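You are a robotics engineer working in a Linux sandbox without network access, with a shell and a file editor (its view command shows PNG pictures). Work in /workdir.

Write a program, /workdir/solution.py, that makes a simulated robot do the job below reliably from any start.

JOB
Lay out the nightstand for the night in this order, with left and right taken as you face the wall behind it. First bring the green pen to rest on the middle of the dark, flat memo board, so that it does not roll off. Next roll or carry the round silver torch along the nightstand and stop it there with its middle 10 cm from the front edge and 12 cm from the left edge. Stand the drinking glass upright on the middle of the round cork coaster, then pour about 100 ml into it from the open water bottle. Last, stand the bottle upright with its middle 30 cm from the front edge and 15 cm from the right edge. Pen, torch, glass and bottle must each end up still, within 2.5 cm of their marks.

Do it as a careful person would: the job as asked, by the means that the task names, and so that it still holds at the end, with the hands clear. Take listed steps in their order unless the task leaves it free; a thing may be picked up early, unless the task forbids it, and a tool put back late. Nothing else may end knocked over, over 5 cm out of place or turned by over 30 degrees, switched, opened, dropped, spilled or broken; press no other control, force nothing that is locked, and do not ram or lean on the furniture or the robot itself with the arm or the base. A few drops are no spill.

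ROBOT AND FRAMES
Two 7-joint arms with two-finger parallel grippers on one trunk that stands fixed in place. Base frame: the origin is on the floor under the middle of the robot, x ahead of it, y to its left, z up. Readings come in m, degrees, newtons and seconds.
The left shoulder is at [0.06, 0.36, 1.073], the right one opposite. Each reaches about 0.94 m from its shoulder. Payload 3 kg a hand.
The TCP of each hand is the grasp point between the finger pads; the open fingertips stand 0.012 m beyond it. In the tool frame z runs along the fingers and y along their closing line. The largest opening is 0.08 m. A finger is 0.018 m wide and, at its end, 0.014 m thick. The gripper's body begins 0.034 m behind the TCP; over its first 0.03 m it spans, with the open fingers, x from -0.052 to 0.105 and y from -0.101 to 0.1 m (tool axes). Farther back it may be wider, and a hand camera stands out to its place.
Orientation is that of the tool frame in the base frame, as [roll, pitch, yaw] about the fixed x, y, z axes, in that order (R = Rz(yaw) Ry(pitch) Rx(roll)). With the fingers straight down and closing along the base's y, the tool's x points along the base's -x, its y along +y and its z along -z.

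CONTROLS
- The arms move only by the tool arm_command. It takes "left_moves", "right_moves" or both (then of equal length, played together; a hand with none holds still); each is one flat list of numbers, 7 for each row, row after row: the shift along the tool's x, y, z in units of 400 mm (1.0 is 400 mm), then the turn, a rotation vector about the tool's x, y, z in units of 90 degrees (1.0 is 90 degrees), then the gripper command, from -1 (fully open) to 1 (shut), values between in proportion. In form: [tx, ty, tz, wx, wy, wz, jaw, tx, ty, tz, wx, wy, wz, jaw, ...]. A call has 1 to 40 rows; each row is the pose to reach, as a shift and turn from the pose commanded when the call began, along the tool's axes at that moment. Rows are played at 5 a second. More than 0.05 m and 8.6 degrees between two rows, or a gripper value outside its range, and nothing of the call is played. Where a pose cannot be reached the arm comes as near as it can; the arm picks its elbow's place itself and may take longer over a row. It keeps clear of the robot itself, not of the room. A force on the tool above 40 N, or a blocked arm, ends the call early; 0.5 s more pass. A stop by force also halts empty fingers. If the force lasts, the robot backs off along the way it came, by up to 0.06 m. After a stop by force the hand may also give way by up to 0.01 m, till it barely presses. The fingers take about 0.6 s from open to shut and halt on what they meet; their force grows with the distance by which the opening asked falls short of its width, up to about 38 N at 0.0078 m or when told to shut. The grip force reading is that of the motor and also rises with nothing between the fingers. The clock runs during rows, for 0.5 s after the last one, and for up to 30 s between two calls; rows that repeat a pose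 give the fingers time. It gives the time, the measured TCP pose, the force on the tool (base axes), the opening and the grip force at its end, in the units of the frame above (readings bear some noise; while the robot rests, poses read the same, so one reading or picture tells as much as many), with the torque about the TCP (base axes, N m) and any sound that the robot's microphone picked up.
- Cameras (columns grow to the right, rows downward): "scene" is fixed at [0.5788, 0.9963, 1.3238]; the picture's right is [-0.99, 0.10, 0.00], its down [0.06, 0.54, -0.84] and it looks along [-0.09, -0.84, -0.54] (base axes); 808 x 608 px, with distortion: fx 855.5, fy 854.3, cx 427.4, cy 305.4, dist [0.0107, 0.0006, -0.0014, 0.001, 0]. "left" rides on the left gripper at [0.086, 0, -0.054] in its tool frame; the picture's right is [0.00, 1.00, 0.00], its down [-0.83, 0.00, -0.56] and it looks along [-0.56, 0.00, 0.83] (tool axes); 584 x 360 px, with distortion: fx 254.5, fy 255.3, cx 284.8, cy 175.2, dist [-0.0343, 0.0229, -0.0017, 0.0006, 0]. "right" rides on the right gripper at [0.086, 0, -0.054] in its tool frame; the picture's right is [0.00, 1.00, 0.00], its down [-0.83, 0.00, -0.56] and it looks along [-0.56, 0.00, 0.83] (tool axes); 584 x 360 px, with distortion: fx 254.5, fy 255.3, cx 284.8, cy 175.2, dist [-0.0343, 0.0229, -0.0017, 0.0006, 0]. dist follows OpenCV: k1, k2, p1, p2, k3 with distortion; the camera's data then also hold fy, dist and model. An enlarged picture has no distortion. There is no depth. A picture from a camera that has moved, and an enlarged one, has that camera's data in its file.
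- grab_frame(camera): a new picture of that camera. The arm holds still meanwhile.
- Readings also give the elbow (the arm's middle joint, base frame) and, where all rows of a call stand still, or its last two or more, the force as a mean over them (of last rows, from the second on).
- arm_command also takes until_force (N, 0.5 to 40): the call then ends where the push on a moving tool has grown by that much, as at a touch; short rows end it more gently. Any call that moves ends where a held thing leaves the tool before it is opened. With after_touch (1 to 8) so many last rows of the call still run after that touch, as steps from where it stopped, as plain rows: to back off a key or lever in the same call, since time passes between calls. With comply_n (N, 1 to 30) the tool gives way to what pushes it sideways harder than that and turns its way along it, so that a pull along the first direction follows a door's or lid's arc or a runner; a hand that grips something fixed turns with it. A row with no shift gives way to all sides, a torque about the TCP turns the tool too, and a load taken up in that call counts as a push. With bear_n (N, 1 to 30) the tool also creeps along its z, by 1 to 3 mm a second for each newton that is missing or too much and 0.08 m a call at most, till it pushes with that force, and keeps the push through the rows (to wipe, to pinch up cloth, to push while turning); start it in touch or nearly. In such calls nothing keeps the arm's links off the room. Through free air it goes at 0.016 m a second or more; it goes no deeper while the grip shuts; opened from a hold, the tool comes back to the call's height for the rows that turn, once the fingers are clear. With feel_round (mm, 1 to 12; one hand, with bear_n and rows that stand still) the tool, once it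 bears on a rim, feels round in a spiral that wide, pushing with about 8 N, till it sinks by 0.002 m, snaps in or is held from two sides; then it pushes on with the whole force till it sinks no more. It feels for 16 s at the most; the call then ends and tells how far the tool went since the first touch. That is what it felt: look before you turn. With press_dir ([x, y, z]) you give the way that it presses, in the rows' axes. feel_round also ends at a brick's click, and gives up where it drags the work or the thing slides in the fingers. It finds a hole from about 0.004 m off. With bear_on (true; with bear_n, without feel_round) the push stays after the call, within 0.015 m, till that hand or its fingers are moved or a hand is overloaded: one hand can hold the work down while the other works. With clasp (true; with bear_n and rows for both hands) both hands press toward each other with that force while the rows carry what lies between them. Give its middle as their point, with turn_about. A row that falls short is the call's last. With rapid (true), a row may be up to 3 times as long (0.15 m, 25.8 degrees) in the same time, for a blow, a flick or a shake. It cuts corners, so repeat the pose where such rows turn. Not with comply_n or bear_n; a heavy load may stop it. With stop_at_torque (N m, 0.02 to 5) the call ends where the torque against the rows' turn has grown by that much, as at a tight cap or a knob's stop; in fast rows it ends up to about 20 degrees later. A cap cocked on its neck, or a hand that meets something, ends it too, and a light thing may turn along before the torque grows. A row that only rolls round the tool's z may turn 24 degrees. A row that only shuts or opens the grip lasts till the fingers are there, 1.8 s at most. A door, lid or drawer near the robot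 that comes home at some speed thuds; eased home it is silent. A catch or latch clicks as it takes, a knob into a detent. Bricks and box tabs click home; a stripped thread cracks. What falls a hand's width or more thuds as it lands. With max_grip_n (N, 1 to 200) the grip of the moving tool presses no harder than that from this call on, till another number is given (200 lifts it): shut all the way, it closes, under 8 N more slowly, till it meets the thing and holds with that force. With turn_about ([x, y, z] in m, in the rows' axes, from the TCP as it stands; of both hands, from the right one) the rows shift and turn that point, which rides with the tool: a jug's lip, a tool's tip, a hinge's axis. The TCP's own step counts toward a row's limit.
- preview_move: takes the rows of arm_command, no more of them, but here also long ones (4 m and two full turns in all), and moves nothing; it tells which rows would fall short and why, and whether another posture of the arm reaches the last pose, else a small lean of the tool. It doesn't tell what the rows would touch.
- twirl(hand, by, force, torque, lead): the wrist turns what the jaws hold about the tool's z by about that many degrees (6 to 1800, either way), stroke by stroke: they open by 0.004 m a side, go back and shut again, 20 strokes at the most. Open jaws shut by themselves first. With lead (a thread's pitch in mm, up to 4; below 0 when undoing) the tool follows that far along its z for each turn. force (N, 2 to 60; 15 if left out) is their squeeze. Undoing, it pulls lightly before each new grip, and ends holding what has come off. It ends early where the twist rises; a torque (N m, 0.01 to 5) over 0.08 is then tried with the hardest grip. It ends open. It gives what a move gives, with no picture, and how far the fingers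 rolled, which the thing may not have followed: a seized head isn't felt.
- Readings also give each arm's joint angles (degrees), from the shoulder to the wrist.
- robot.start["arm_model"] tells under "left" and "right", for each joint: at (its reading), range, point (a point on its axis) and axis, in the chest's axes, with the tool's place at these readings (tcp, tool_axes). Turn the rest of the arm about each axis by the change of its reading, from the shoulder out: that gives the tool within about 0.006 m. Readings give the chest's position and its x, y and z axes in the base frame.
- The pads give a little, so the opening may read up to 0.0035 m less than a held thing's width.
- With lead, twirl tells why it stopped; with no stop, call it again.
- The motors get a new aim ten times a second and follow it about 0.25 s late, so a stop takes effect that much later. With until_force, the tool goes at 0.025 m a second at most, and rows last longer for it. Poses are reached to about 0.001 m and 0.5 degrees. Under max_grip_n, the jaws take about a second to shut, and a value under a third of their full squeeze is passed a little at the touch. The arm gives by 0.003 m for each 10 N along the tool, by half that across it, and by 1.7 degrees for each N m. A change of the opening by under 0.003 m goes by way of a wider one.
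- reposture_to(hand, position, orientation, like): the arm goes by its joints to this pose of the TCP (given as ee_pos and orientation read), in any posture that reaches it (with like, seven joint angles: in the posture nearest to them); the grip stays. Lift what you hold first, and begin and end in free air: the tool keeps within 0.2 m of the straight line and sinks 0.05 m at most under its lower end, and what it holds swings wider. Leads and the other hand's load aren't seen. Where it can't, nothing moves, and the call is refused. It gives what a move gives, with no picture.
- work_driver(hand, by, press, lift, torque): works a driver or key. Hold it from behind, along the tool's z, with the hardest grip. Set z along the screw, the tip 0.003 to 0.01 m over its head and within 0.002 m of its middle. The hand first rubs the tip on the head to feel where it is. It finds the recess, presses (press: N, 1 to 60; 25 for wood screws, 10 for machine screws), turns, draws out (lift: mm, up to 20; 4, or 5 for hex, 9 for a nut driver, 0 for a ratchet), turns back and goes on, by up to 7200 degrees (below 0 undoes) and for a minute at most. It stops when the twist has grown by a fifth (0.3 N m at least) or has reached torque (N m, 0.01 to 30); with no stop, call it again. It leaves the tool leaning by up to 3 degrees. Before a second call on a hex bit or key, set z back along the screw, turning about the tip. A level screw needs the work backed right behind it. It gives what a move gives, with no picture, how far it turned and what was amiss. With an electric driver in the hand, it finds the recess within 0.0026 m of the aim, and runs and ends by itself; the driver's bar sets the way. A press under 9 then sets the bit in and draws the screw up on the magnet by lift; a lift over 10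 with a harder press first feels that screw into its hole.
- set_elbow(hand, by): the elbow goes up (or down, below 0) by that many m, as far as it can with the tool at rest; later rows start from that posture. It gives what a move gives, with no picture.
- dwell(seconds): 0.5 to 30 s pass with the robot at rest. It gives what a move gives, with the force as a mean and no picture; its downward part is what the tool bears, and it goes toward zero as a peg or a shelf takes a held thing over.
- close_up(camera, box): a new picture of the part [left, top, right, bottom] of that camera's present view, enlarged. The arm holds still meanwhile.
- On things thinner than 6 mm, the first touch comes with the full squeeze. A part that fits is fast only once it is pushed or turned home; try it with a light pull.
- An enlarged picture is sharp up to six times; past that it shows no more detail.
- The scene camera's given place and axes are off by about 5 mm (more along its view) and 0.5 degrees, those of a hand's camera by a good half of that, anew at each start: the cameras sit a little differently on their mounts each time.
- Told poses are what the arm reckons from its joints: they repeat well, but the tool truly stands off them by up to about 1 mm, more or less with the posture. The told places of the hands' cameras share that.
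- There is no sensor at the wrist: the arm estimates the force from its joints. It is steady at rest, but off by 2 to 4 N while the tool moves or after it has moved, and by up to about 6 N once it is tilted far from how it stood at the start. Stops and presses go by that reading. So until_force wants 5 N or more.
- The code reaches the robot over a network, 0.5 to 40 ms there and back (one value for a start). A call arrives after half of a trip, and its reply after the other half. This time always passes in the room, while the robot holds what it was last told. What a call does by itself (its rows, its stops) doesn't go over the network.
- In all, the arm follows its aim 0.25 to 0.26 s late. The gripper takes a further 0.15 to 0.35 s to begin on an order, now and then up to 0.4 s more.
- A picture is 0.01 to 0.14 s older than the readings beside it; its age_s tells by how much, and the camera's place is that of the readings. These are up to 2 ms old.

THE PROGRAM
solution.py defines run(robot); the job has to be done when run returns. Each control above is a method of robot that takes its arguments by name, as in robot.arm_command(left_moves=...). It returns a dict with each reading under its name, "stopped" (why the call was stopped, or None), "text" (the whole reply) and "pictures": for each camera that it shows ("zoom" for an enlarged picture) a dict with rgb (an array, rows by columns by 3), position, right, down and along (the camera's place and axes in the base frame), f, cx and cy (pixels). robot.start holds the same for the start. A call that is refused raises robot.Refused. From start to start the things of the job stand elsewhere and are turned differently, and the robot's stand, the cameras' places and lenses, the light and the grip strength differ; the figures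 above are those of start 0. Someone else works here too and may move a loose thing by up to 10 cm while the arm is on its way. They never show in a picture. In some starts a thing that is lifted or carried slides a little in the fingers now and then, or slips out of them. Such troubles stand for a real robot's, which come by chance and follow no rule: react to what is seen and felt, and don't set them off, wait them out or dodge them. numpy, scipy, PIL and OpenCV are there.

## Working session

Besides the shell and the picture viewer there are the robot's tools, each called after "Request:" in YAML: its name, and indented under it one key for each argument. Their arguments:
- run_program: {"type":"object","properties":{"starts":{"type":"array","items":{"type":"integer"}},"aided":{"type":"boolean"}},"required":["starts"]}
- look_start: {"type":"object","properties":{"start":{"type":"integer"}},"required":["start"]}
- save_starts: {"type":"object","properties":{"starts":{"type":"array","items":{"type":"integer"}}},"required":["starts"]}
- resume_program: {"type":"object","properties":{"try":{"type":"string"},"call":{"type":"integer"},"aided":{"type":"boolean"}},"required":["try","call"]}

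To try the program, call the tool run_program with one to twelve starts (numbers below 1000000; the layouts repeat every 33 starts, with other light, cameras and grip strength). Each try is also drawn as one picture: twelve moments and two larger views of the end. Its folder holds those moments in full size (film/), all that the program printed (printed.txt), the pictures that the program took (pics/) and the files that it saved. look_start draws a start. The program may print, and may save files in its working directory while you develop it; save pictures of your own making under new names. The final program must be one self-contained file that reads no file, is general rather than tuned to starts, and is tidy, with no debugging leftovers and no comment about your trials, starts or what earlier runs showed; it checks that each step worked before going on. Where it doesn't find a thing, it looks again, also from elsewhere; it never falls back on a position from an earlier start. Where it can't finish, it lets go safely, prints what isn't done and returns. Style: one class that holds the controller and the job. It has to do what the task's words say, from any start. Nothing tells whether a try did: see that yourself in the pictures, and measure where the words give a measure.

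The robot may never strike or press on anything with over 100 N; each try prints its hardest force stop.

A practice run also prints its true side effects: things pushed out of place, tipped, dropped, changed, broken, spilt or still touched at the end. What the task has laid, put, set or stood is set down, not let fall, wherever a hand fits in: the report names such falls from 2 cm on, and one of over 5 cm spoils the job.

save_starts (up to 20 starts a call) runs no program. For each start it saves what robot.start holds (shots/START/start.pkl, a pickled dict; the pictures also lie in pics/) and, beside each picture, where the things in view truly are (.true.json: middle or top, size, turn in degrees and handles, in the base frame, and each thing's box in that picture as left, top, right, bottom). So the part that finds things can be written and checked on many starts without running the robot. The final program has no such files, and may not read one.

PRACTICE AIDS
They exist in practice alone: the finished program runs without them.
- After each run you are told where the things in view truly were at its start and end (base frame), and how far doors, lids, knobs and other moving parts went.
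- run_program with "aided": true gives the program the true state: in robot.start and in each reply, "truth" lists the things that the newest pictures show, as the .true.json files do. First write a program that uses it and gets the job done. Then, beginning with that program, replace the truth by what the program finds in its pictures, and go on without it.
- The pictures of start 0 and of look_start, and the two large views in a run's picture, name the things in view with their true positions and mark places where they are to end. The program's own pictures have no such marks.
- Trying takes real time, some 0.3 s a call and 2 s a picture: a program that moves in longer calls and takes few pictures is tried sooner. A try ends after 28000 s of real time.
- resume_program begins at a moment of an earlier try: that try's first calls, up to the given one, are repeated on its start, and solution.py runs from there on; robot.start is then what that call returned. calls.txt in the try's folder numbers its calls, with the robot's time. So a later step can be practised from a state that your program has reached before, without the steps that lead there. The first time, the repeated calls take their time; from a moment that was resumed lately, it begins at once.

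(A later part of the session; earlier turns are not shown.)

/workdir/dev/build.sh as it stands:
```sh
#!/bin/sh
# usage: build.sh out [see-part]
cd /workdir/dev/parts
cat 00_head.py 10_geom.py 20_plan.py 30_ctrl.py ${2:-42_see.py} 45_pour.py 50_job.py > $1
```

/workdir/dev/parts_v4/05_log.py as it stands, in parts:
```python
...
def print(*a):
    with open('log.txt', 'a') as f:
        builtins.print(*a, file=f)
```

View /workdir/dev/m1.png

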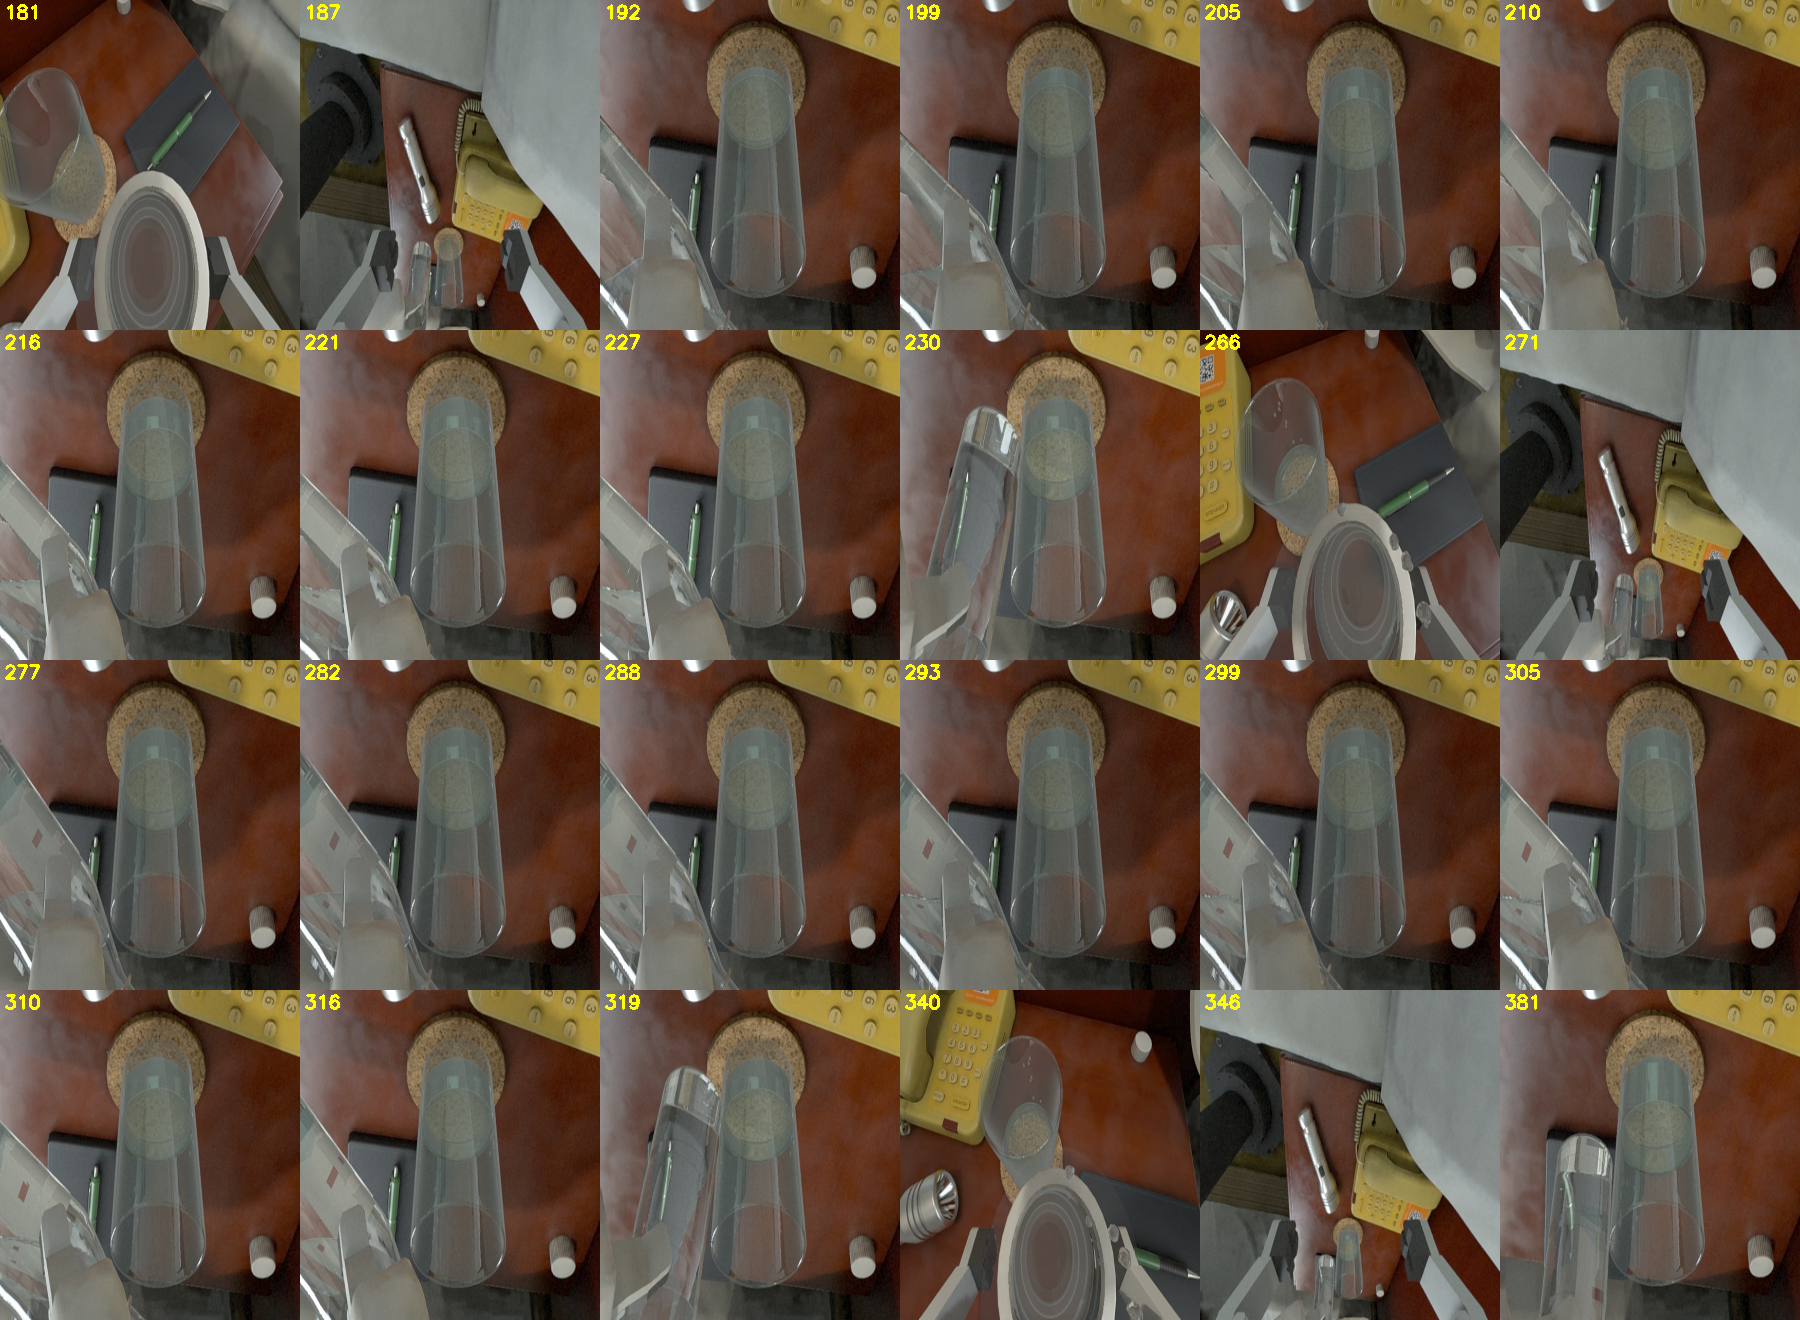

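```bash
cd /workdir; cat dev/buildlog.sh; cat dev/final.sh; cat dev/parts/70_logged*; cat dev/lg.py; cat dev/t16.py; grep -n DEV dev/parts/* | head -40
```

```text
#!/bin/sh
/workdir/dev/build.sh /workdir/solution.py
cat /workdir/dev/parts/70_logged.py >> /workdir/solution.py
#!/bin/sh
/workdir/dev/build.sh /tmp/all.py
grep -v '# DEV$' /tmp/all.py | cat -s > ${1:-/workdir/solution.py}
python3 - ${1:-/workdir/solution.py} <<'P'
import sys,re
s=open(sys.argv[1]).read().strip()+'\n'
s=s.replace('\n\nclass ','\n\n\nclass ').replace('\n\ndef run','\n\n\ndef run')
open(sys.argv[1],'w').write(s)
P


import builtins, pickle, time


def print(*a):
    with open('log.txt', 'a') as f:
        builtins.print(*a, file=f)


class Logged(NightstandJob):
    truth = {}
    count = 0

    def absorb(self, reply):
        NM = {'pen': 'pen', 'torch': 'torch', 'memo board': 'board', 'coaster': 'coaster', 'tumbler': 'glass', 'water bottle': 'bottle'}
        for t in reply.get('truth') or []:
            p, name = t.get('centre', t.get('top')), NM.get(t['name'])
            if t['name'] == 'nightstand top':
                self.true_origin = np.array([p[0] - 0.2, p[1] - 0.0014, 0])
            if name:
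                yaw = {'pen': t['yaw'] + 180, 'torch': t['yaw'] + 180, 'board': t['yaw']}.get(name, 0)
                new = np.array([p[0], p[1], max(t['foot_top_z'][0], TOP), (yaw + 180) % 360 - 180.])
                old = self.truth.get(name)
                if self.held and self.held[0] == name:
                    hand = [h for h in HANDS if not self.opening[h]][0]
                    place, turn = self.measured(hand)
                    mid = np.r_[p[:2], np.mean(t['foot_top_z'])]
                    print('  inhand', name, np.round((mid - place) @ turn * 1000).tolist(), 'tilt', t.get('tilt'))
                    new = None
                elif old is not None and name != getattr(self, 'last', None) and (np.linalg.norm(new[:3] - old[:3]) > 0.003 or name not in LYING and t.get('tilt')):
                    print('  MOVED', name, np.round(new - old, 3).tolist(), 'tilt', t.get('tilt'))
                self.truth[name] = new

    def take(self, hand, name, kind):
        self.truth[name] = None
        return super().take(hand, name, kind)

    def view(self, hand, points=None, margin=0.0):
        close_up = self.robot.close_up
        outer = self

        class Spy:
            def __getattr__(s, k):
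                return getattr(robot, k)

            def close_up(s, **kw):
                s.reply = close_up(**kw)
                return s.reply
        robot, self.robot = self.robot, Spy()
        try:
            view = super().view(hand, points, margin)
            reply = self.robot.reply
        finally:
            self.robot = robot
        import sys
        tag = sys._getframe(1).f_code.co_name
        if tag == '<listcomp>': tag = sys._getframe(2).f_code.co_name
        if tag == 'look_closely': tag = 'near_' + sys._getframe(1).f_locals['name']
        if tag == 'still_there': tag = 'still_' + sys._getframe(1).f_locals['name']
        self.count += 1
        state = {k: v for k, v in self.state.items() if k not in ('pictures', 'text', 'truth', 'arm_model')}
        pickle.dump(dict(pic=reply['pictures']['zoom'], truth=reply.get('truth'), camera=hand, tag=tag, state=state, held=self.held, pose=dict(self.pose), mounts=dict(self.mounts), white=dict(self.white),
                         things={k: v.copy() for k, v in self.things.items()}, origin=self.origin), open(f'p{self.count:03d}_{tag}_{hand}.pkl', 'wb'))
        self.absorb(reply)
        self.last_truth = reply.get('truth')
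        return view

    def note(self, name, thing, q, again, kind='far'):
        true, ref = self.truth.get(name), 'T'
        if true is None:
            true, ref = self.things.get(name, thing), 'K'
        e, per = thing - true, 180 if name == 'board' else 360
        print('  see', kind, name, ref, '%.0f %.0f %.0f q %.0f' % (e[0] * 1000, e[1] * 1000, (e[3] + per / 2) % per - per / 2 if name in ('board', *LYING) else 0, q * 100), 'again' if again else 'new', 'pic', self.count)

    def set_down(self, hand, height):
        name, grasp = self.held
        self.view(hand)
        t = [t for t in self.last_truth or [] if t['name'] == {'glass': 'tumbler', 'bottle': 'water bottle'}.get(name, name)]
        if t: print('  low', name, round(1000 * (t[0]['foot_top_z'][0] - (self.pose[hand][2] - grasp[2] + self.things[name][2]))))
        super().set_down(hand, height)

    def find_nightstand(self):
        found = super().find_nightstand()
        print('  origin', np.round((self.origin - getattr(self, 'true_origin', np.round((self.origin - (0.39, 0.0236, 0)) / 0.05) * 0.05 + (0.39, 0.0236, 0)))[:2] * 1000, 1).tolist())
        return found


def run(robot):
    try:
        job = Logged(robot)
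        job.run()
        print('  END t %.0f cpu %.0f' % (job.state['time_s'], time.process_time()))
    except Exception:
        import traceback
        print(traceback.format_exc())
        raise
"""compact digest of logs"""
import sys,re,glob
full='-v' in sys.argv
for pat in [a for a in sys.argv[1:] if a!='-v']:
  for run in sorted(glob.glob(f'/workdir/runs/{pat}*')):
    print('##',run.split('/')[-1]); out='';far=''
    for l in open(run+'/log.txt'):
        l=l.strip(); w=l.split()
        if not w: continue
        if w[0]=='see':
            e=list(map(float,w[4:7])); q=int(w[8]); s='%s%s %.0f,%.0f,%.0f q%d%s'%(w[2][:3],'' if w[3]=='T' else '~',*e,q,'' if w[9]=='again' else '*'); s=s.replace('-0,','0,').replace('-0 ','0 ')
            odd=max(abs(e[0]),abs(e[1]))>(4 if w[3]=='T' else 7) or abs(e[2])>5 or q<(55 if w[1]=='far' else 50)
            if w[1]=='far':
                if full or odd: far+=' ['+s+(' #'+w[-1] if odd else '')+']'
            elif w[1]=='still': out+=' s%d'%q+('(%.0f,%.0f,%.0f #%s)'%(*e,w[-1]) if max(abs(e[0]),abs(e[1]))>5 else '')
            else: out+=' N('+s+(' #'+w[-1] if odd else '')+')'
        elif w[0].startswith('t='):
            print(out+far); out=w[0]+' '+(w[2].strip("[],'") or 'END'); far=''
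        elif w[0]=='plan':
            m=re.match(r"plan (\w+): (\(.*\)) cost ([\d.]+) pose (.*)",l); p=eval(m[4]); h,g,pu=eval(m[2])
            s=f" {h[0].upper()}{g[0] if m[1]=='bottle' else ''}{'n' if g[1] in(0.018,0.042) or g==('neck',0.044) else ''}{'/'+m[1]+'-'+pu if pu!='mark' else ''}{float(m[3]):.0f}"
            if full: s+=f" h{p[3]:.0f} p{p[4]:.0f}"
            out+=s
        elif w[0]=='carry':
            m=re.match(r"carry \w+: cost ([\d.]+) rise ([\d.]+)",l); out+=f" c{float(m[1]):.0f}"+(f"^{float(m[2])*1000:.0f}" if float(m[2])>(0.027 if "bottle" in l or "glass" in l else 0.016) else '')
        elif w[0]=='grip': out+=' g%.1f'%(float(w[2])*1000)
        elif w[0]=='low': out+=' low'+w[2]
        elif w[0]=='home': pass
        elif w[0]=='reposture': out+=' RP' if l.endswith('None') and not full else ' {'+l+'}'
        elif w[0]=='stop': out+=' T' if 'TOUCH' in l else ' STOP<'+l[5:].replace('stopped in ','')[:130]+'>'
        elif w[0]=='eased': out+=' e%.0f/%.1f'%(float(w[-1])*1000,float(w[1])*1000) if w[1][0]!='[' else ' e%.0f'%(float(w[-1])*1000)
        elif w[0]=='water': out+=' w%s/%d/%d'%(w[1],float(w[3])*1000,float(w[5])*1000)
        elif w[0]=='tilt': out+='@'+w[1]
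        elif w[0]=='inhand':
            v=eval(l[l.index('['):l.index(']')+1]); s=' ih'+re.sub(r'\.0| ','',str(v)).replace('-0','0')
            if ' ih' not in out or max(abs(a-b) for a,b in zip(v,ih))>2: out+=s; ih=v
        elif w[0]=='calib': out+=' cal'+w[-1]
        elif l.startswith('pour plan'): out+=' P'+re.sub(r'np.int64|[() ]','',l[9:]).replace('gap0.0','g').replace('ease','e')
        else: out+=' {'+l+'}'
    print(out+far)
from t9 import *
import cv2
def pair(run,n):
    ds=[load(glob.glob(f'/workdir/runs/{run}/p{k:03d}_*')[0]) for k in n]; j=setup(ds[0]); T={}
    for d in ds: T.update(true_things(d['truth'])[1])
    return j,ds,[view(j,d) for d in ds],T
def crops(j,ds,vs,name,t,cue,size=(330,250),pad=25):
    out=[]
    for d,v in zip(ds,vs):
        s=j.sights(name,t[None],[v],12); P=np.concatenate([j.project(v,x[2])[0].reshape(-1,2) for x in s]); c=(P.min(0)+P.max(0))/2; r=max(np.ptp(P,axis=0)/2*(1,size[0]/size[1]))+pad
        M=np.array([[size[0]/2/r,0,size[0]/2-c[0]*size[0]/2/r],[0,size[0]/2/r,size[1]/2-c[1]*size[0]/2/r]])
        im=cv2.warpAffine((255*(undist(d)['rgb']/255.)**0.7).astype(np.uint8),M,size,flags=cv2.INTER_CUBIC)
        cu=v['cues'][cue]; cu=np.dstack([cv2.warpAffine(np.clip(cu/max(np.percentile(cu,99.9),1)*255,0,255).astype(np.uint8),M,size)]*3)
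        for p in P: cv2.circle(cu,tuple(np.round(M@np.r_[p,1]).astype(int).tolist()),1,(255,0,0),-1)
        out.append(np.vstack([im,cu]))
    return out
if __name__=='__main__':
    ims=[]
    j,ds,vs,T=pair('016_start183',(17,18)); print(j.refine('torch',T['torch'],vs),T['torch']); ims+=crops(j,ds,vs,'torch',T['torch'],'grey',pad=60)
    j,ds,vs,T=pair('016_start180',(5,6)); t,q=j.refine('pen',T['pen'],vs); print(q,[int(100*j.agreement([x],0.002)[0]) for x in j.sights('pen',t[None],vs,12)],j.white); ims+=crops(j,ds,vs,'pen',T['pen'],'green')
    cv2.imwrite('m1.png',np.hstack(ims)[...,::-1])
dev/parts/20_plan.py:183:        if best: print(f'  plan {name}: {best[2:5]} cost {best[0]:.1f} pose', np.round(best.entry[2] - np.r_[self.things[name][:3], 0, 0, 0, 0], 3).tolist())  # DEV
dev/parts/20_plan.py:215:        if best is not None: print(f'  carry {name}: cost {cost:.1f} rise {options[best, 1, 2] - level:.3f} turn {options[best, 3, 3] - grasp[3]:.0f}')  # DEV
dev/parts/30_ctrl.py:25:                print('  stop', hand, str(stopped)[:110].replace('the force on the tool changed by as much as was asked', 'TOUCH').split(';')[0], np.round(place - rows[-1, :3], 4), self.state[hand + '_contact_force'])  # DEV
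dev/parts/30_ctrl.py:66:        print('  home', hand, np.round(np.degrees(self.joints(hand))).tolist())  # DEV
dev/parts/30_ctrl.py:72:                print('  reposture', hand, np.round(np.degrees(self.joints(hand))).tolist(), np.round(self.measured(hand)[0] - self.pose[hand][:3], 4), self.state['stopped'])  # DEV
dev/parts/42_see.py:216:        self.note(name, thing, agreement - 0.08 * again, again, 'far' if len(views) > 1 else 'near')  # DEV
dev/parts/42_see.py:227:            print('  calib', np.round(self.origin, 4), np.round(agreement, 2))  # DEV
dev/parts/42_see.py:267:        self.note(name, thing, agreement, self.same_place(name, thing, self.things[name]), 'still')  # DEV
dev/parts/45_pour.py:43:        if plan: print('  pour plan', ways[plan[1]].tolist(), 'gap %.3f ease %.0f v%.0f' % (gap[plan[1]], ease[plan[1]], view[plan[1]] * 1000))  # DEV
dev/parts/45_pour.py:58:        print('  water %.0f edge %.3f other %.3f' % (volumes[edge.argmax()], edge.max(), edge[np.abs(volumes - volumes[edge.argmax()]) > 22].max()))  # DEV
dev/parts/45_pour.py:77:            print('  tilt %.1f poured %.0f' % (tilt, self.poured))  # DEV
dev/parts/45_pour.py:91:            print('  pour plan FARLOOK')  # DEV
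dev/parts/46_pourtest.py:43:        if plan: print('  pour plan', ways[plan[1]].tolist(), 'gap %.3f ease %.0f v%.0f' % (gap[plan[1]], ease[plan[1]], view[plan[1]] * 1000))  # DEV
dev/parts/50_job.py:29:        print('  grip', name, self.state[hand + '_gripper_width'], self.state[hand + '_grasp_force'])  # DEV
dev/parts/50_job.py:50:        print('  eased', self.state[hand + '_gripper_width'], self.state[hand + '_contact_force'], np.round(self.measured(hand)[0][2] - height, 4))  # DEV
dev/parts/50_job.py:135:            print(f"t={self.state['time_s']:.0f} open: {steps}")  # DEV
```

```bash
cd /workdir; python3 - <<'E'
import cv2,numpy as np
ns=[192,205,216,227,277,293,316,351,362,378]
ims=[]
for n in ns:
    im=cv2.imread(f'runs/019_start50016/pics/{n:03d}_zoom.png'); print(n,im.shape)
    im=(255*(im/255.)**0.7).astype(np.uint8)
    im=cv2.resize(im,(380,int(380*im.shape[0]/im.shape[1])))[:560]; 
    im=np.pad(im,((0,560-im.shape[0]),(0,0),(0,0)))
    cv2.putText(im,str(n),(4,18),0,0.6,(0,255,255),2); ims.append(im)
cv2.imwrite('dev/m1.png',np.vstack([np.hstack(ims[k:k+5]) for k in range(0,len(ims),5)]))
E
ls runs/019_start50016/film
```

```text
192 (359, 584, 3)
205 (359, 584, 3)
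216 (359, 584, 3)
227 (359, 584, 3)
277 (359, 584, 3)
293 (359, 584, 3)
316 (359, 584, 3)
351 (359, 584, 3)
362 (359, 584, 3)
378 (359, 584, 3)
00_0s.png
01_33s.png
02_62s.png
03_93s.png
04_126s.png
05_167s.png
06_215s.png
07_283s.png
08_353s.png
09_452s.png
10_561s.png
11_690s.png
```

View /workdir/dev/m1.png

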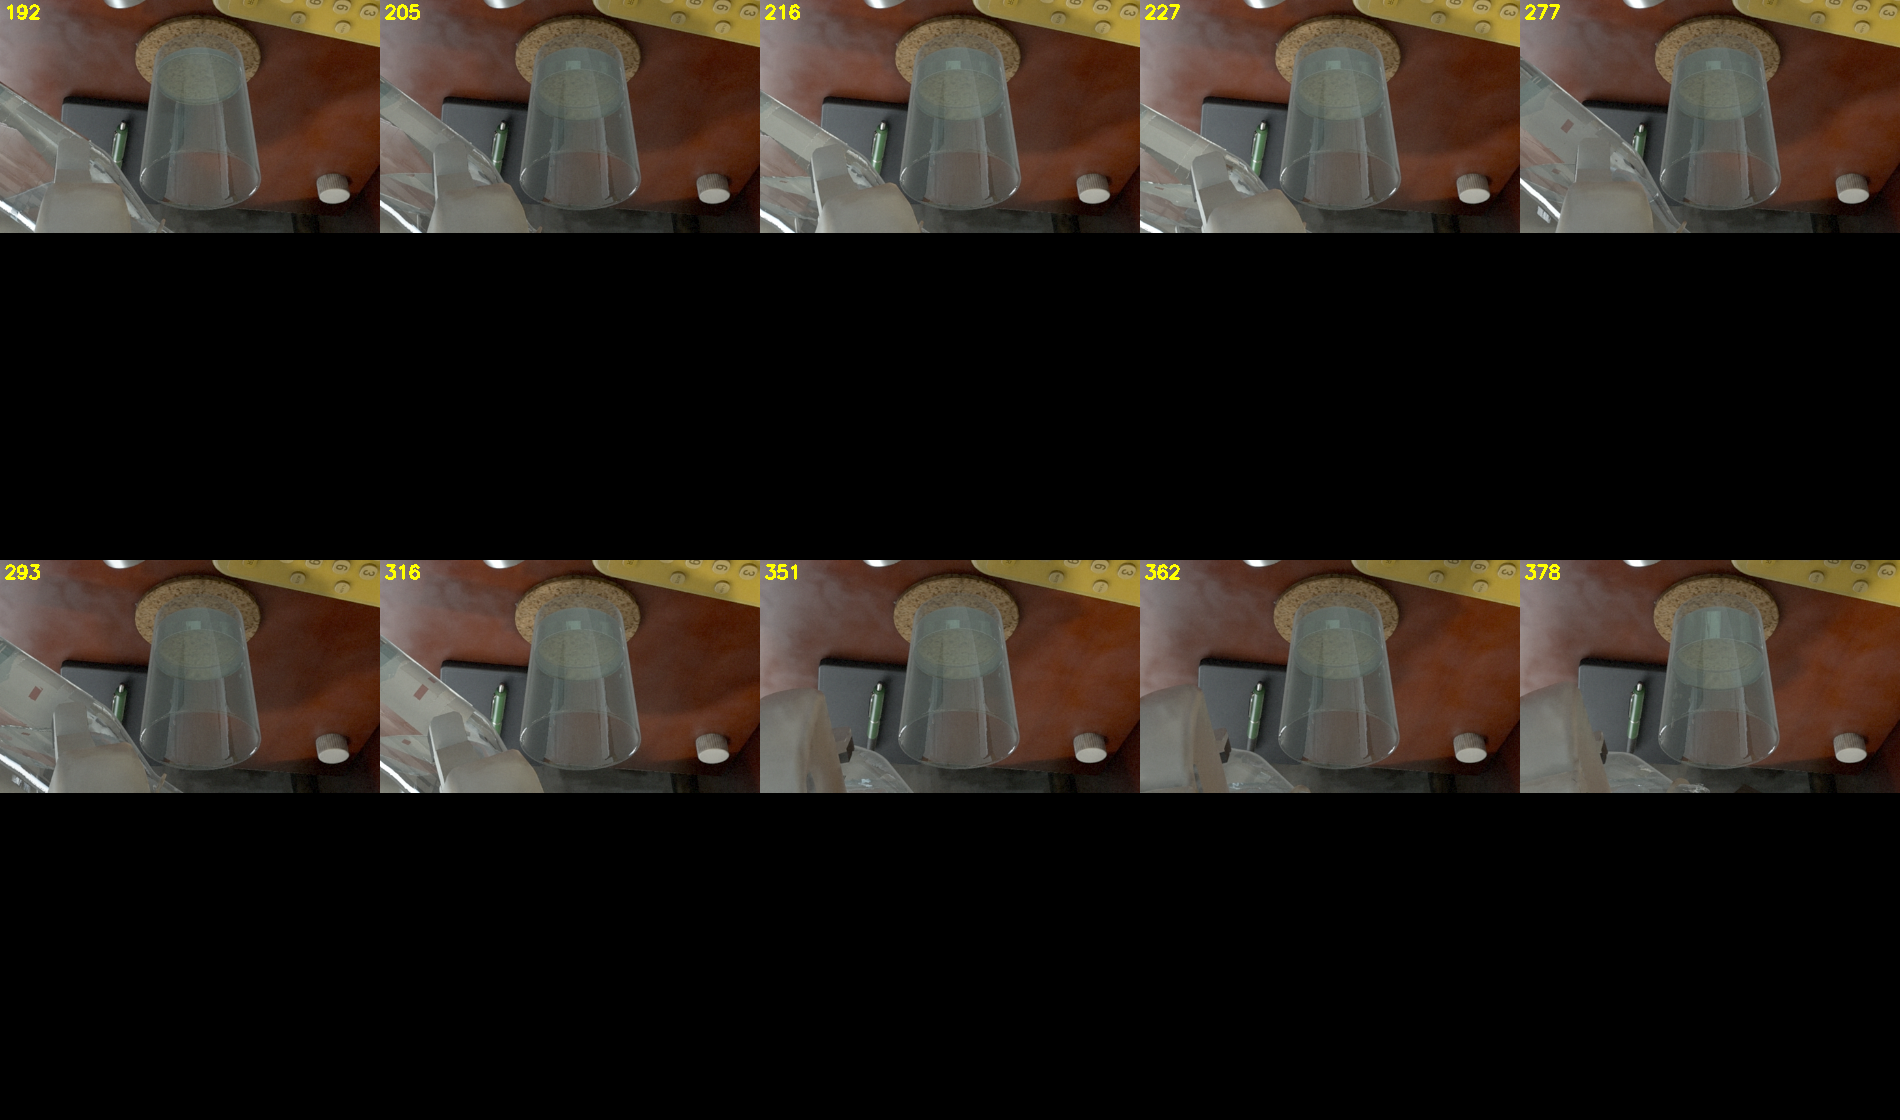

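```bash
cd /workdir; python3 - <<'E'
import cv2,numpy as np
ims=[cv2.imread(f'runs/019_start50016/film/{n}.png') for n in ('08_353s','09_452s')]
print(ims[0].shape)
ims=[cv2.resize((255*(im[100:500,220:660]/255.)**0.7).astype(np.uint8),None,fx=2,fy=2,interpolation=cv2.INTER_CUBIC) for im in ims]
cv2.imwrite('dev/m2.png',np.hstack(ims))
E
bash dev/buildlog.sh
```

```text
(400, 640, 3)
```

View /workdir/dev/m2.png

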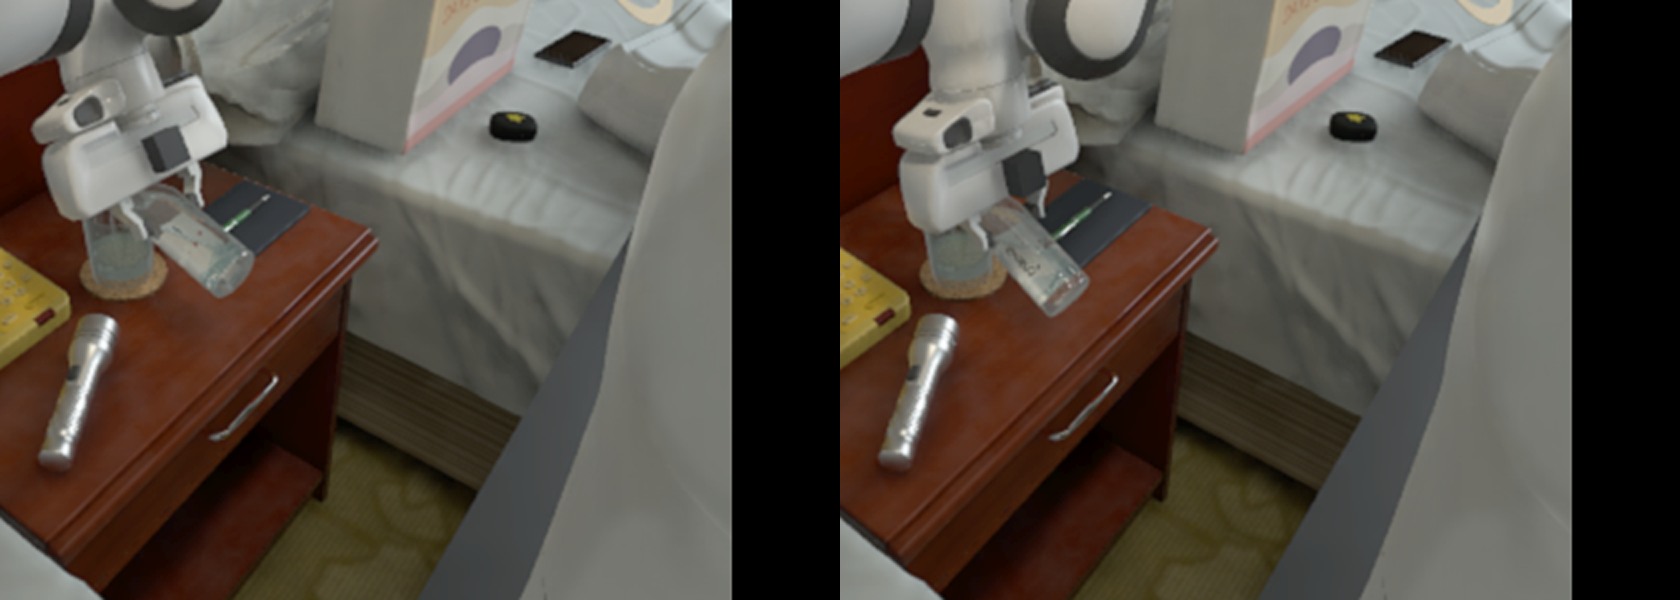

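Request:
run_program:
  starts: [50016]
  aided: true

```text
start 50016: the program ran to its end; ended at 322 s after 171 calls; force stops 0; side effects: none; picture: runs/020_start50016/film.png
truly, at the start (base frame, m): pen middle [0.599, 0.23, 0.555], turned -90.0 degrees; memo board middle [0.59, -0.1, 0.554], turned 0.0 degrees; torch middle [0.485, 0.192, 0.572], turned -90.0 degrees; nightstand top top [0.64, 0.076, 0.55], turned -90.0 degrees; tumbler middle [0.73, -0.058, 0.596], turned 166.0 degrees; coaster middle [0.64, 0.06, 0.553], turned -90.0 degrees; water bottle middle [0.792, 0.06, 0.637], turned 44.0 degrees; make-up-room switch middle [0.842, 0.212, 0.823], turned to -3.5 degrees (shut -4.0, open 4.0); do-not-disturb switch middle [0.842, 0.246, 0.823], turned to -3.5 degrees (shut -4.0, open 4.0); left lamp switch middle [0.842, 0.16, 0.823], turned to -3.5 degrees (shut -4.0, open 4.0); right lamp switch middle [0.842, 0.126, 0.823], turned to -3.5 degrees (shut -4.0, open 4.0); master switch middle [0.842, 0.057, 0.823], turned to 3.5 degrees (shut -4.0, open 4.0); telephone redial key middle [0.656, 0.211, 0.581], slid to -0.0 (shut 0.0, open 0.002); telephone key star middle [0.678, 0.214, 0.583], slid to -0.0 (shut 0.0, open 0.002); telephone speaker key middle [0.656, 0.174, 0.581], slid to -0.0 (shut 0.0, open 0.002); telephone key 0 middle [0.678, 0.195, 0.583], slid to -0.0 (shut 0.0, open 0.002)
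truly, at the end (base frame, m): pen middle [0.588, -0.102, 0.562], turned -105.0 degrees; memo board middle [0.59, -0.1, 0.554], turned 0.0 degrees; torch middle [0.54, 0.229, 0.572], turned -60.0 degrees; nightstand top top [0.64, 0.076, 0.55], turned -90.0 degrees; tumbler middle [0.64, 0.063, 0.602], turned 132.0 degrees; coaster middle [0.64, 0.06, 0.553], turned -90.0 degrees; water bottle middle [0.737, -0.049, 0.637], turned 48.0 degrees; do-not-disturb switch middle [0.842, 0.246, 0.823], turned to -3.5 degrees (shut -4.0, open 4.0); make-up-room switch middle [0.842, 0.212, 0.823], turned to -3.5 degrees (shut -4.0, open 4.0); left lamp switch middle [0.842, 0.16, 0.823], turned to -3.5 degrees (shut -4.0, open 4.0); tote bag middle [0.535, -0.538, 0.724]; right lamp switch middle [0.842, 0.126, 0.823], turned to -3.5 degrees (shut -4.0, open 4.0); master switch middle [0.842, 0.057, 0.823], turned to 3.5 degrees (shut -4.0, open 4.0); left pillow middle [0.734, 0.658, 0.721]
truly, parts that move: make-up-room switch turns from -4 (shut) to 4 (open) degrees: -3.5 at the start, -3.5 to -3.5 on the way, -3.5 at the end; do-not-disturb switch turns from -4 (shut) to 4 (open) degrees: -3.5 at the start, -3.5 to -3.5 on the way, -3.5 at the end; left lamp switch turns from -4 (shut) to 4 (open) degrees: -3.5 at the start, -3.5 to -3.5 on the way, -3.5 at the end; right lamp switch turns from -4 (shut) to 4 (open) degrees: -3.5 at the start, -3.5 to -3.5 on the way, -3.5 at the end; master switch turns from -4 (shut) to 4 (open) degrees: 3.5 at the start, 3.5 to 3.5 on the way, 3.5 at the end; telephone redial key slides from 0 (shut) to 2 (open) mm: -0 at the start, -0 to -0 on the way, -0 at the end; telephone key star slides from 0 (shut) to 2 (open) mm: -0 at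 the start, -0 to -0 on the way, -0 at the end; telephone speaker key slides from 0 (shut) to 2 (open) mm: -0 at the start, -0 to -0 on the way, -0 at the end
```

```bash
cd /workdir; python3 dev/lg.py -v 020; grep -h "pour plan\|  tilt\|grip bottle\|inhand bottle" runs/020*/log.txt; echo; for r in runs/01[0-8]_*; do echo $r $(grep -h "pour plan" $r/log.txt | cut -c12-24) $(grep -h "grip bottle" $r/log.txt | tail -1 | cut -c14-) $(grep -h "  tilt " $r/log.txt | awk '{printf "%s:%s ",$2,$4}'); done
```

```text
## 020_start50016
 cal0.7 cal0.69 {origin [-2.1, 0.7]} [boa -1,0,0 q83*] [coa -2,1,0 q86*] [pen -1,0,0 q96*] [tor -3,1,1 q94*] [bot -2,2,0 q100*] [gla -1,2,0 q94*]
t=6 pen Ln9 h-90 p-12 N(pen 0,3,0 q98) Ln8 h-90 p-12 s98 s98 s91 g8.9 c10 ih[11,-1,14] N(boa -1,2,0 q56) low-3 T e2/9.1 [boa -2,0,0 q85] [coa -2,1,0 q83] [pen 0,1,0 q64] [tor -3,1,1 q96] [bot -2,2,0 q100] [gla -2,2,0 q95]
t=57 torch L2 h-89 p0 N(tor -1,3,1 q92) L1 h-89 p0 s90 s71 s64 g29.2 c7 ih[-23,2,-4] low0 T e2/29.2 [boa -2,0,0 q86] [coa -2,1,0 q83] [pen 0,1,0 q63] [tor -3,1,0 q99] [bot -2,2,0 q100] [gla -2,2,0 q95]
t=93 glass L2 h35 p0 N(gla 0,0,0 q96) L0 h35 p0 s97 {MOVED glass [0.066, 0.014, 0.0, 0.0] tilt 0} s1(-67,-14,0 #24) [boa -1,0,0 q84] [coa -2,1,0 q85] [pen 0,1,0 q65] [tor -3,1,1 q99] [bot -2,2,0 q96] [gla -2,2,0 q87*]
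t=115 glass R10 h15 p38 N(gla -2,-1,0 q95) R8 h15 p38 s95 s94 s94 g5.3 c14 ih[23,-34,31] N(coa 0,0,0 q55) low-1 T e2/5.2 {reposture right [0.0, -4.0, 14.0, 135.0, 28.0, 50.0, -14.0] [ 0.0008 -0.0007 -0.0003] None} [boa -1,0,0 q81] [coa -1,1,0 q58] [pen 0,1,-1 q64] [tor -3,1,1 q98] [bot -2,2,0 q100] [gla -2,2,0 q80]
t=155 pour Lneck/bottle-aside8 h-15 p30 N(bot -1,0,0 q93) Lneck/bottle-aside7 h-15 p30 s93 s88 s71 g31.7 c12 ih[35,-1,75] low-11 T T e12/24.2 [boa -1,1,0 q80] [coa -1,1,0 q54 #41] [pen 0,1,0 q64] [tor -3,1,1 q97] [bot -2,2,0 q93] [gla -2,3,0 q76]
t=197 pour Rbody4 h138 p-58 N(bot 0,-1,0 q98) Rbody2 h138 p-58 s98 s25 s3 [boa -1,0,0 q81] [coa -1,1,0 q56] [pen 0,1,0 q65] [tor -3,1,1 q98] [bot -2,2,0 q93] [gla -2,2,0 q76]
t=222 pour Rbody4 h138 p-58 N(bot 0,-1,0 q98) Rbody2 h138 p-58 s98 s23 s9 g55.6 c13 P[174,58]g10e20v20 ih[-8,0,10] N(gla -1,8,0 q52 #52) w24/41/13@71.0 w44/46/9@75.0 w76/45/9@79.0 w101/40/7@81.2 ih[-6,0,13] w100/51/11 c12 ih[-6,0,16] low-5 T e5/53.8 [boa -1,0,0 q81] [coa -1,1,0 q61] [pen 0,1,-1 q64] [tor -3,1,1 q98] [bot -1,2,0 q92] [gla -1,2,0 q76]
t=322 END {Done; the glass holds about 100 ml.} {END t 322 cpu 91}
  grip bottle 0.0317 25.0
  inhand bottle [35.0, -1.0, 75.0] tilt 1
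  grip bottle 0.0556 26.0
  pour plan [174, 58] gap 0.010 ease 20 v20
  inhand bottle [-8.0, -0.0, 10.0] tilt 1
  inhand bottle [-7.0, 0.0, 10.0] tilt 66
  tilt 71.0 poured 24
  inhand bottle [-8.0, 0.0, 10.0] tilt 69
  tilt 75.0 poured 44
  inhand bottle [-8.0, 0.0, 10.0] tilt 73
  tilt 79.0 poured 76
  inhand bottle [-8.0, 0.0, 10.0] tilt 76
  tilt 81.2 poured 101
  inhand bottle [-6.0, -0.0, 13.0] tilt 1
  inhand bottle [-6.0, -0.0, 16.0] tilt 5

runs/010_start110 [174, 50] ga 0.0556 24.1 70.0:17 74.0:36 78.0:60 81.6:95 82.0:109
runs/010_start111 [174, 50] ga [162, 65] ga 0.0541 38.5 70.0:13 74.0:28 78.0:167 70.0:58 73.8:58 77.7:67 80.7:87 81.9:103
runs/010_start112 [162, 50] ga 0.0554 35.7 70.0:17 74.0:35 78.0:58 81.8:104
runs/011_start113 [162, 50] ga [186, 50] ga 0.0557 23.4 71.0:26 75.0:42 79.0:72 81.5:97
runs/011_start117
runs/011_start123 [162, 50] ga [174, 35] ga 0.0543 23.0 71.0:23 75.0:43 79.0:79 80.9:100
runs/011_start124 [198, 65] ga [198, 65] ga 0.0542 36.5 71.0:23 75.0:43 79.0:73 81.5:101
runs/011_start125 [162, 65] ga [162, 65] ga 0.0547 39.3 71.0:25 75.0:40 79.0:71 81.6:98
runs/011_start127 [162, 50] ga [162, 65] ga 0.0544 28.0 71.0:23 75.0:43 79.0:70 81.7:102
runs/012_start134 [186, 50] ga 0.054 36.5 71.0:21 75.0:27 79.0:54 83.0:86 84.3:111
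runs/012_start135 [162, 58] ga 0.0559 26.0 71.0:21 75.0:35 79.0:67 82.0:90 82.9:111
runs/012_start139 [174, 50] ga 0.0551 28.3 71.0:22 75.0:49 79.0:85 80.3:100
runs/012_start140 [162, 50] ga 0.0551 20.3 71.0:25 75.0:43 79.0:73 81.5:101
runs/012_start150
runs/012_start153 [174, 58] ga 0.0555 23.3 71.0:23 75.0:41 79.0:80 80.8:106
runs/012_start155 [162, 50] ga 0.0557 26.8 71.0:23 75.0:40 79.0:69 81.8:105
runs/012_start163 [174, 58] ga 0.0554 38.0 71.0:22 75.0:41 79.0:78 81.0:102
runs/013_start150
runs/014_start150
runs/015_start139
runs/016_start165 [186, 65] ga 0.0555 28.4 71.0:23 75.0:38 79.0:79 80.9:101
runs/016_start166 [186, 50] ga 0.055 28.8 71.0:26 75.0:45 79.0:75 81.3:109
runs/016_start169 [186, 65] ga 0.054 19.9 71.0:29 75.0:46 79.0:84 80.4:91 81.3:99
runs/016_start170 [174, 58] ga 0.0556 41.9 71.0:18 75.0:38 79.0:78 81.0:98
runs/016_start171 [186, 58] ga 0.0557 37.0 71.0:22 75.0:42 79.0:81 80.8:100
runs/016_start174 [174, 58] ga 0.0549 32.0 71.0:25 75.0:40 79.0:76 81.2:103
runs/016_start180 [174, 58] ga 0.0558 24.0 71.0:22 75.0:44 79.0:78 81.0:101
runs/016_start183
runs/017_start208 [174, 65] ga 0.054 33.1 71.0:23 75.0:40 79.0:70 81.7:105
runs/017_start214 [162, 58] ga 0.0554 41.9 71.0:26 75.0:43 79.0:79 80.9:103
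runs/017_start215 [174, 58] ga 0.0559 21.3 71.0:23 75.0:41 79.0:75 81.3:98
runs/017_start216 [186, 65] ga 0.0551 35.2 71.0:23 75.0:44 79.0:81 80.8:100
runs/017_start217 [174, 50] ga 0.0558 25.8 71.0:26 75.0:44 79.0:76 81.2:99
runs/017_start218 [186, 58] ga 0.0558 21.5 71.0:24 75.0:41 79.0:73 81.5:100
runs/017_start220 [174, 58] ga 0.0555 31.9 71.0:23 75.0:42 79.0:72 81.6:103
runs/017_start225 [162, 50] ga 0.054 42.0 71.0:22 75.0:40 79.0:67 82.0:100
runs/017_start227 [174, 58] ga 0.0552 41.0 71.0:23 75.0:41 79.0:71 81.6:96 82.0:97
runs/017_start228 [162, 50] ga 0.0555 42.7 71.0:24 75.0:44 79.0:78 81.0:99
runs/017_start230 [162, 50] ga 0.0557 28.6 71.0:26 75.0:42 79.0:74 81.4:103
runs/018_start225 [162, 58] ga 0.0551 41.8 71.0:22 75.0:39 79.0:73 81.5:97
runs/018_start233 [186, 50] ga 0.0547 25.6 71.0:21 75.0:41 79.0:67 82.0:99
runs/018_start245 [174, 50] ga 0.0554 33.1 71.0:22 75.0:41 79.0:76 81.2:106
runs/018_start255 [174, 58] ga 0.0554 30.9 71.0:23 75.0:42 79.0:71 81.6:100
runs/018_start256 [198, 65] ga [198, 65] ga 0.0555 23.8 71.0:42 75.0:54 79.0:82 80.7:99
runs/018_start257 [162, 65] ga 0.0547 37.3 71.0:24 75.0:39 79.0:71 81.6:101
runs/018_start262 [174, 58] ga 0.0555 39.2 71.0:26 75.0:43 79.0:75 81.2:99
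```

```bash
cd /workdir; cat > solution.py <<'E'
import numpy as np
from scipy.spatial.transform import Rotation
def run(robot):
    s=robot.start
    for k in ('right_ee_pos','right_orientation','right_gripper_width','right_grasp_force','right_contact_force','right_torque','right_joint angles'): print(k,s[k])
    R=Rotation.from_euler('xyz',s['right_orientation'],degrees=True).as_matrix()
    print('axes',R.T.round(3).tolist())
    for cam in ('right','left','scene'):
        r=robot.grab_frame(camera=cam)
        for t in r.get('truth') or []:
            if t['name'] in('water bottle','tumbler'): print(cam,t)
E
```

```text
(no output)
```

Request:
resume_program:
  try: "019_start50016"
  call: 193
  aided: true

```text
start 50016: the program ran to its end; ended at 358 s after 3 calls; force stops 0; side effects: water tipped; water is still touched; picture: runs/021_start50016/film.png
truly, at the start (base frame, m): pen middle [0.599, 0.23, 0.555], turned -90.0 degrees; memo board middle [0.59, -0.1, 0.554], turned 0.0 degrees; torch middle [0.485, 0.192, 0.572], turned -90.0 degrees; nightstand top top [0.64, 0.076, 0.55], turned -90.0 degrees; tumbler middle [0.73, -0.058, 0.596], turned 166.0 degrees; coaster middle [0.64, 0.06, 0.553], turned -90.0 degrees; water bottle middle [0.792, 0.06, 0.637], turned 44.0 degrees; make-up-room switch middle [0.842, 0.212, 0.823], turned to -3.5 degrees (shut -4.0, open 4.0); do-not-disturb switch middle [0.842, 0.246, 0.823], turned to -3.5 degrees (shut -4.0, open 4.0); left lamp switch middle [0.842, 0.16, 0.823], turned to -3.5 degrees (shut -4.0, open 4.0); right lamp switch middle [0.842, 0.126, 0.823], turned to -3.5 degrees (shut -4.0, open 4.0); master switch middle [0.842, 0.057, 0.823], turned to 3.5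 degrees (shut -4.0, open 4.0); telephone redial key middle [0.656, 0.211, 0.581], slid to -0.0 (shut 0.0, open 0.002); telephone key star middle [0.678, 0.214, 0.583], slid to -0.0 (shut 0.0, open 0.002); telephone speaker key middle [0.656, 0.174, 0.581], slid to -0.0 (shut 0.0, open 0.002); telephone key 0 middle [0.678, 0.195, 0.583], slid to -0.0 (shut 0.0, open 0.002)
truly, at the end (base frame, m): pen middle [0.588, -0.097, 0.562], turned -90.0 degrees; memo board middle [0.59, -0.1, 0.554], turned 0.0 degrees; torch middle [0.539, 0.23, 0.572], turned -60.0 degrees; nightstand top top [0.64, 0.076, 0.55], turned -90.0 degrees; tumbler middle [0.64, 0.06, 0.602], turned 98.0 degrees; coaster middle [0.64, 0.06, 0.553], turned -90.0 degrees; water bottle middle [0.544, 0.075, 0.673], turned 81.0 degrees; telephone speaker key middle [0.656, 0.174, 0.581], slid to -0.0 (shut 0.0, open 0.002); telephone mute key middle [0.69, 0.158, 0.585], slid to -0.0 (shut 0.0, open 0.002); telephone key hash middle [0.678, 0.177, 0.583], slid to -0.0 (shut 0.0, open 0.002); telephone redial key middle [0.656, 0.211, 0.581], slid to -0.0 (shut 0.0, open 0.002); telephone key 0 middle [0.678, 0.195, 0.583], slid to -0.0 (shut 0.0, open 0.002); telephone key 9 middle [0.696, 0.177, 0.585], slid to -0.0 (shut 0.0, open 0.002); telephone flash key middle [0.72, 0.158, 0.588], slid to -0.0 (shut 0.0, open 0.002); telephone key 8 middle [0.696, 0.195, 0.585], slid to -0.0 (shut 0.0, open 0.002); telephone key star middle [0.678, 0.214, 0.583], slid to -0.0 (shut 0.0, open 0.002)
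truly, parts that move: make-up-room switch turns from -4 (shut) to 4 (open) degrees: -3.5 at the start, -3.5 to -3.5 on the way, -3.5 at the end; do-not-disturb switch turns from -4 (shut) to 4 (open) degrees: -3.5 at the start, -3.5 to -3.5 on the way, -3.5 at the end; left lamp switch turns from -4 (shut) to 4 (open) degrees: -3.5 at the start, -3.5 to -3.5 on the way, -3.5 at the end; right lamp switch turns from -4 (shut) to 4 (open) degrees: -3.5 at the start, -3.5 to -3.5 on the way, -3.5 at the end; master switch turns from -4 (shut) to 4 (open) degrees: 3.5 at the start, 3.5 to 3.5 on the way, 3.5 at the end; telephone redial key slides from 0 (shut) to 2 (open) mm: -0 at the start, -0 to -0 on the way, -0 at the end; telephone key star slides from 0 (shut) to 2 (open) mm: -0 at the start, -0 to -0 on the way, -0 at the end; telephone speaker key slides from 0 (shut) to 2 (open) mm: -0 at the start, -0 to -0 on the way, -0 at the end
right_ee_pos [0.5555, 0.0738, 0.6809]
right_orientation [-179.7, 30.1, -6.0]
right_gripper_width 0.0547
right_grasp_force 24.3
right_contact_force [0.6, 0.2, -2.8]
right_torque [-0.29, -0.08, 0.04]
right_joint angles [9.7, 78.3, 41.1, 66.3, -24.4, 70.1, -129.8]
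axes [[0.86, -0.09, -0.502], [-0.107, -0.994, -0.005], [-0.498, 0.058, -0.865]]
right {'name': 'tumbler', 'centre': [0.64, 0.06, 0.602], 'size': [0.08, 0.078, 0.092], 'yaw': 98.0, 'tilt': 0, 'foot_top_z': [0.556, 0.648]}
right {'name': 'water bottle', 'centre': [0.544, 0.075, 0.673], 'size': [0.056, 0.056, 0.175], 'yaw': 81.0, 'tilt': 76, 'foot_top_z': [0.619, 0.726]}
left {'name': 'tumbler', 'centre': [0.64, 0.06, 0.602], 'size': [0.08, 0.078, 0.092], 'yaw': 98.0, 'tilt': 0, 'foot_top_z': [0.556, 0.648]}
left {'name': 'water bottle', 'centre': [0.544, 0.075, 0.673], 'size': [0.056, 0.056, 0.175], 'yaw': 81.0, 'tilt': 76, 'foot_top_z': [0.619, 0.726]}
scene {'name': 'tumbler', 'centre': [0.64, 0.06, 0.602], 'size': [0.08, 0.078, 0.092], 'yaw': 98.0, 'tilt': 0, 'foot_top_z': [0.556, 0.648]}
scene {'name': 'water bottle', 'centre': [0.544, 0.075, 0.673], 'size': [0.056, 0.056, 0.175], 'yaw': 81.0, 'tilt': 76, 'foot_top_z': [0.619, 0.726]}
```

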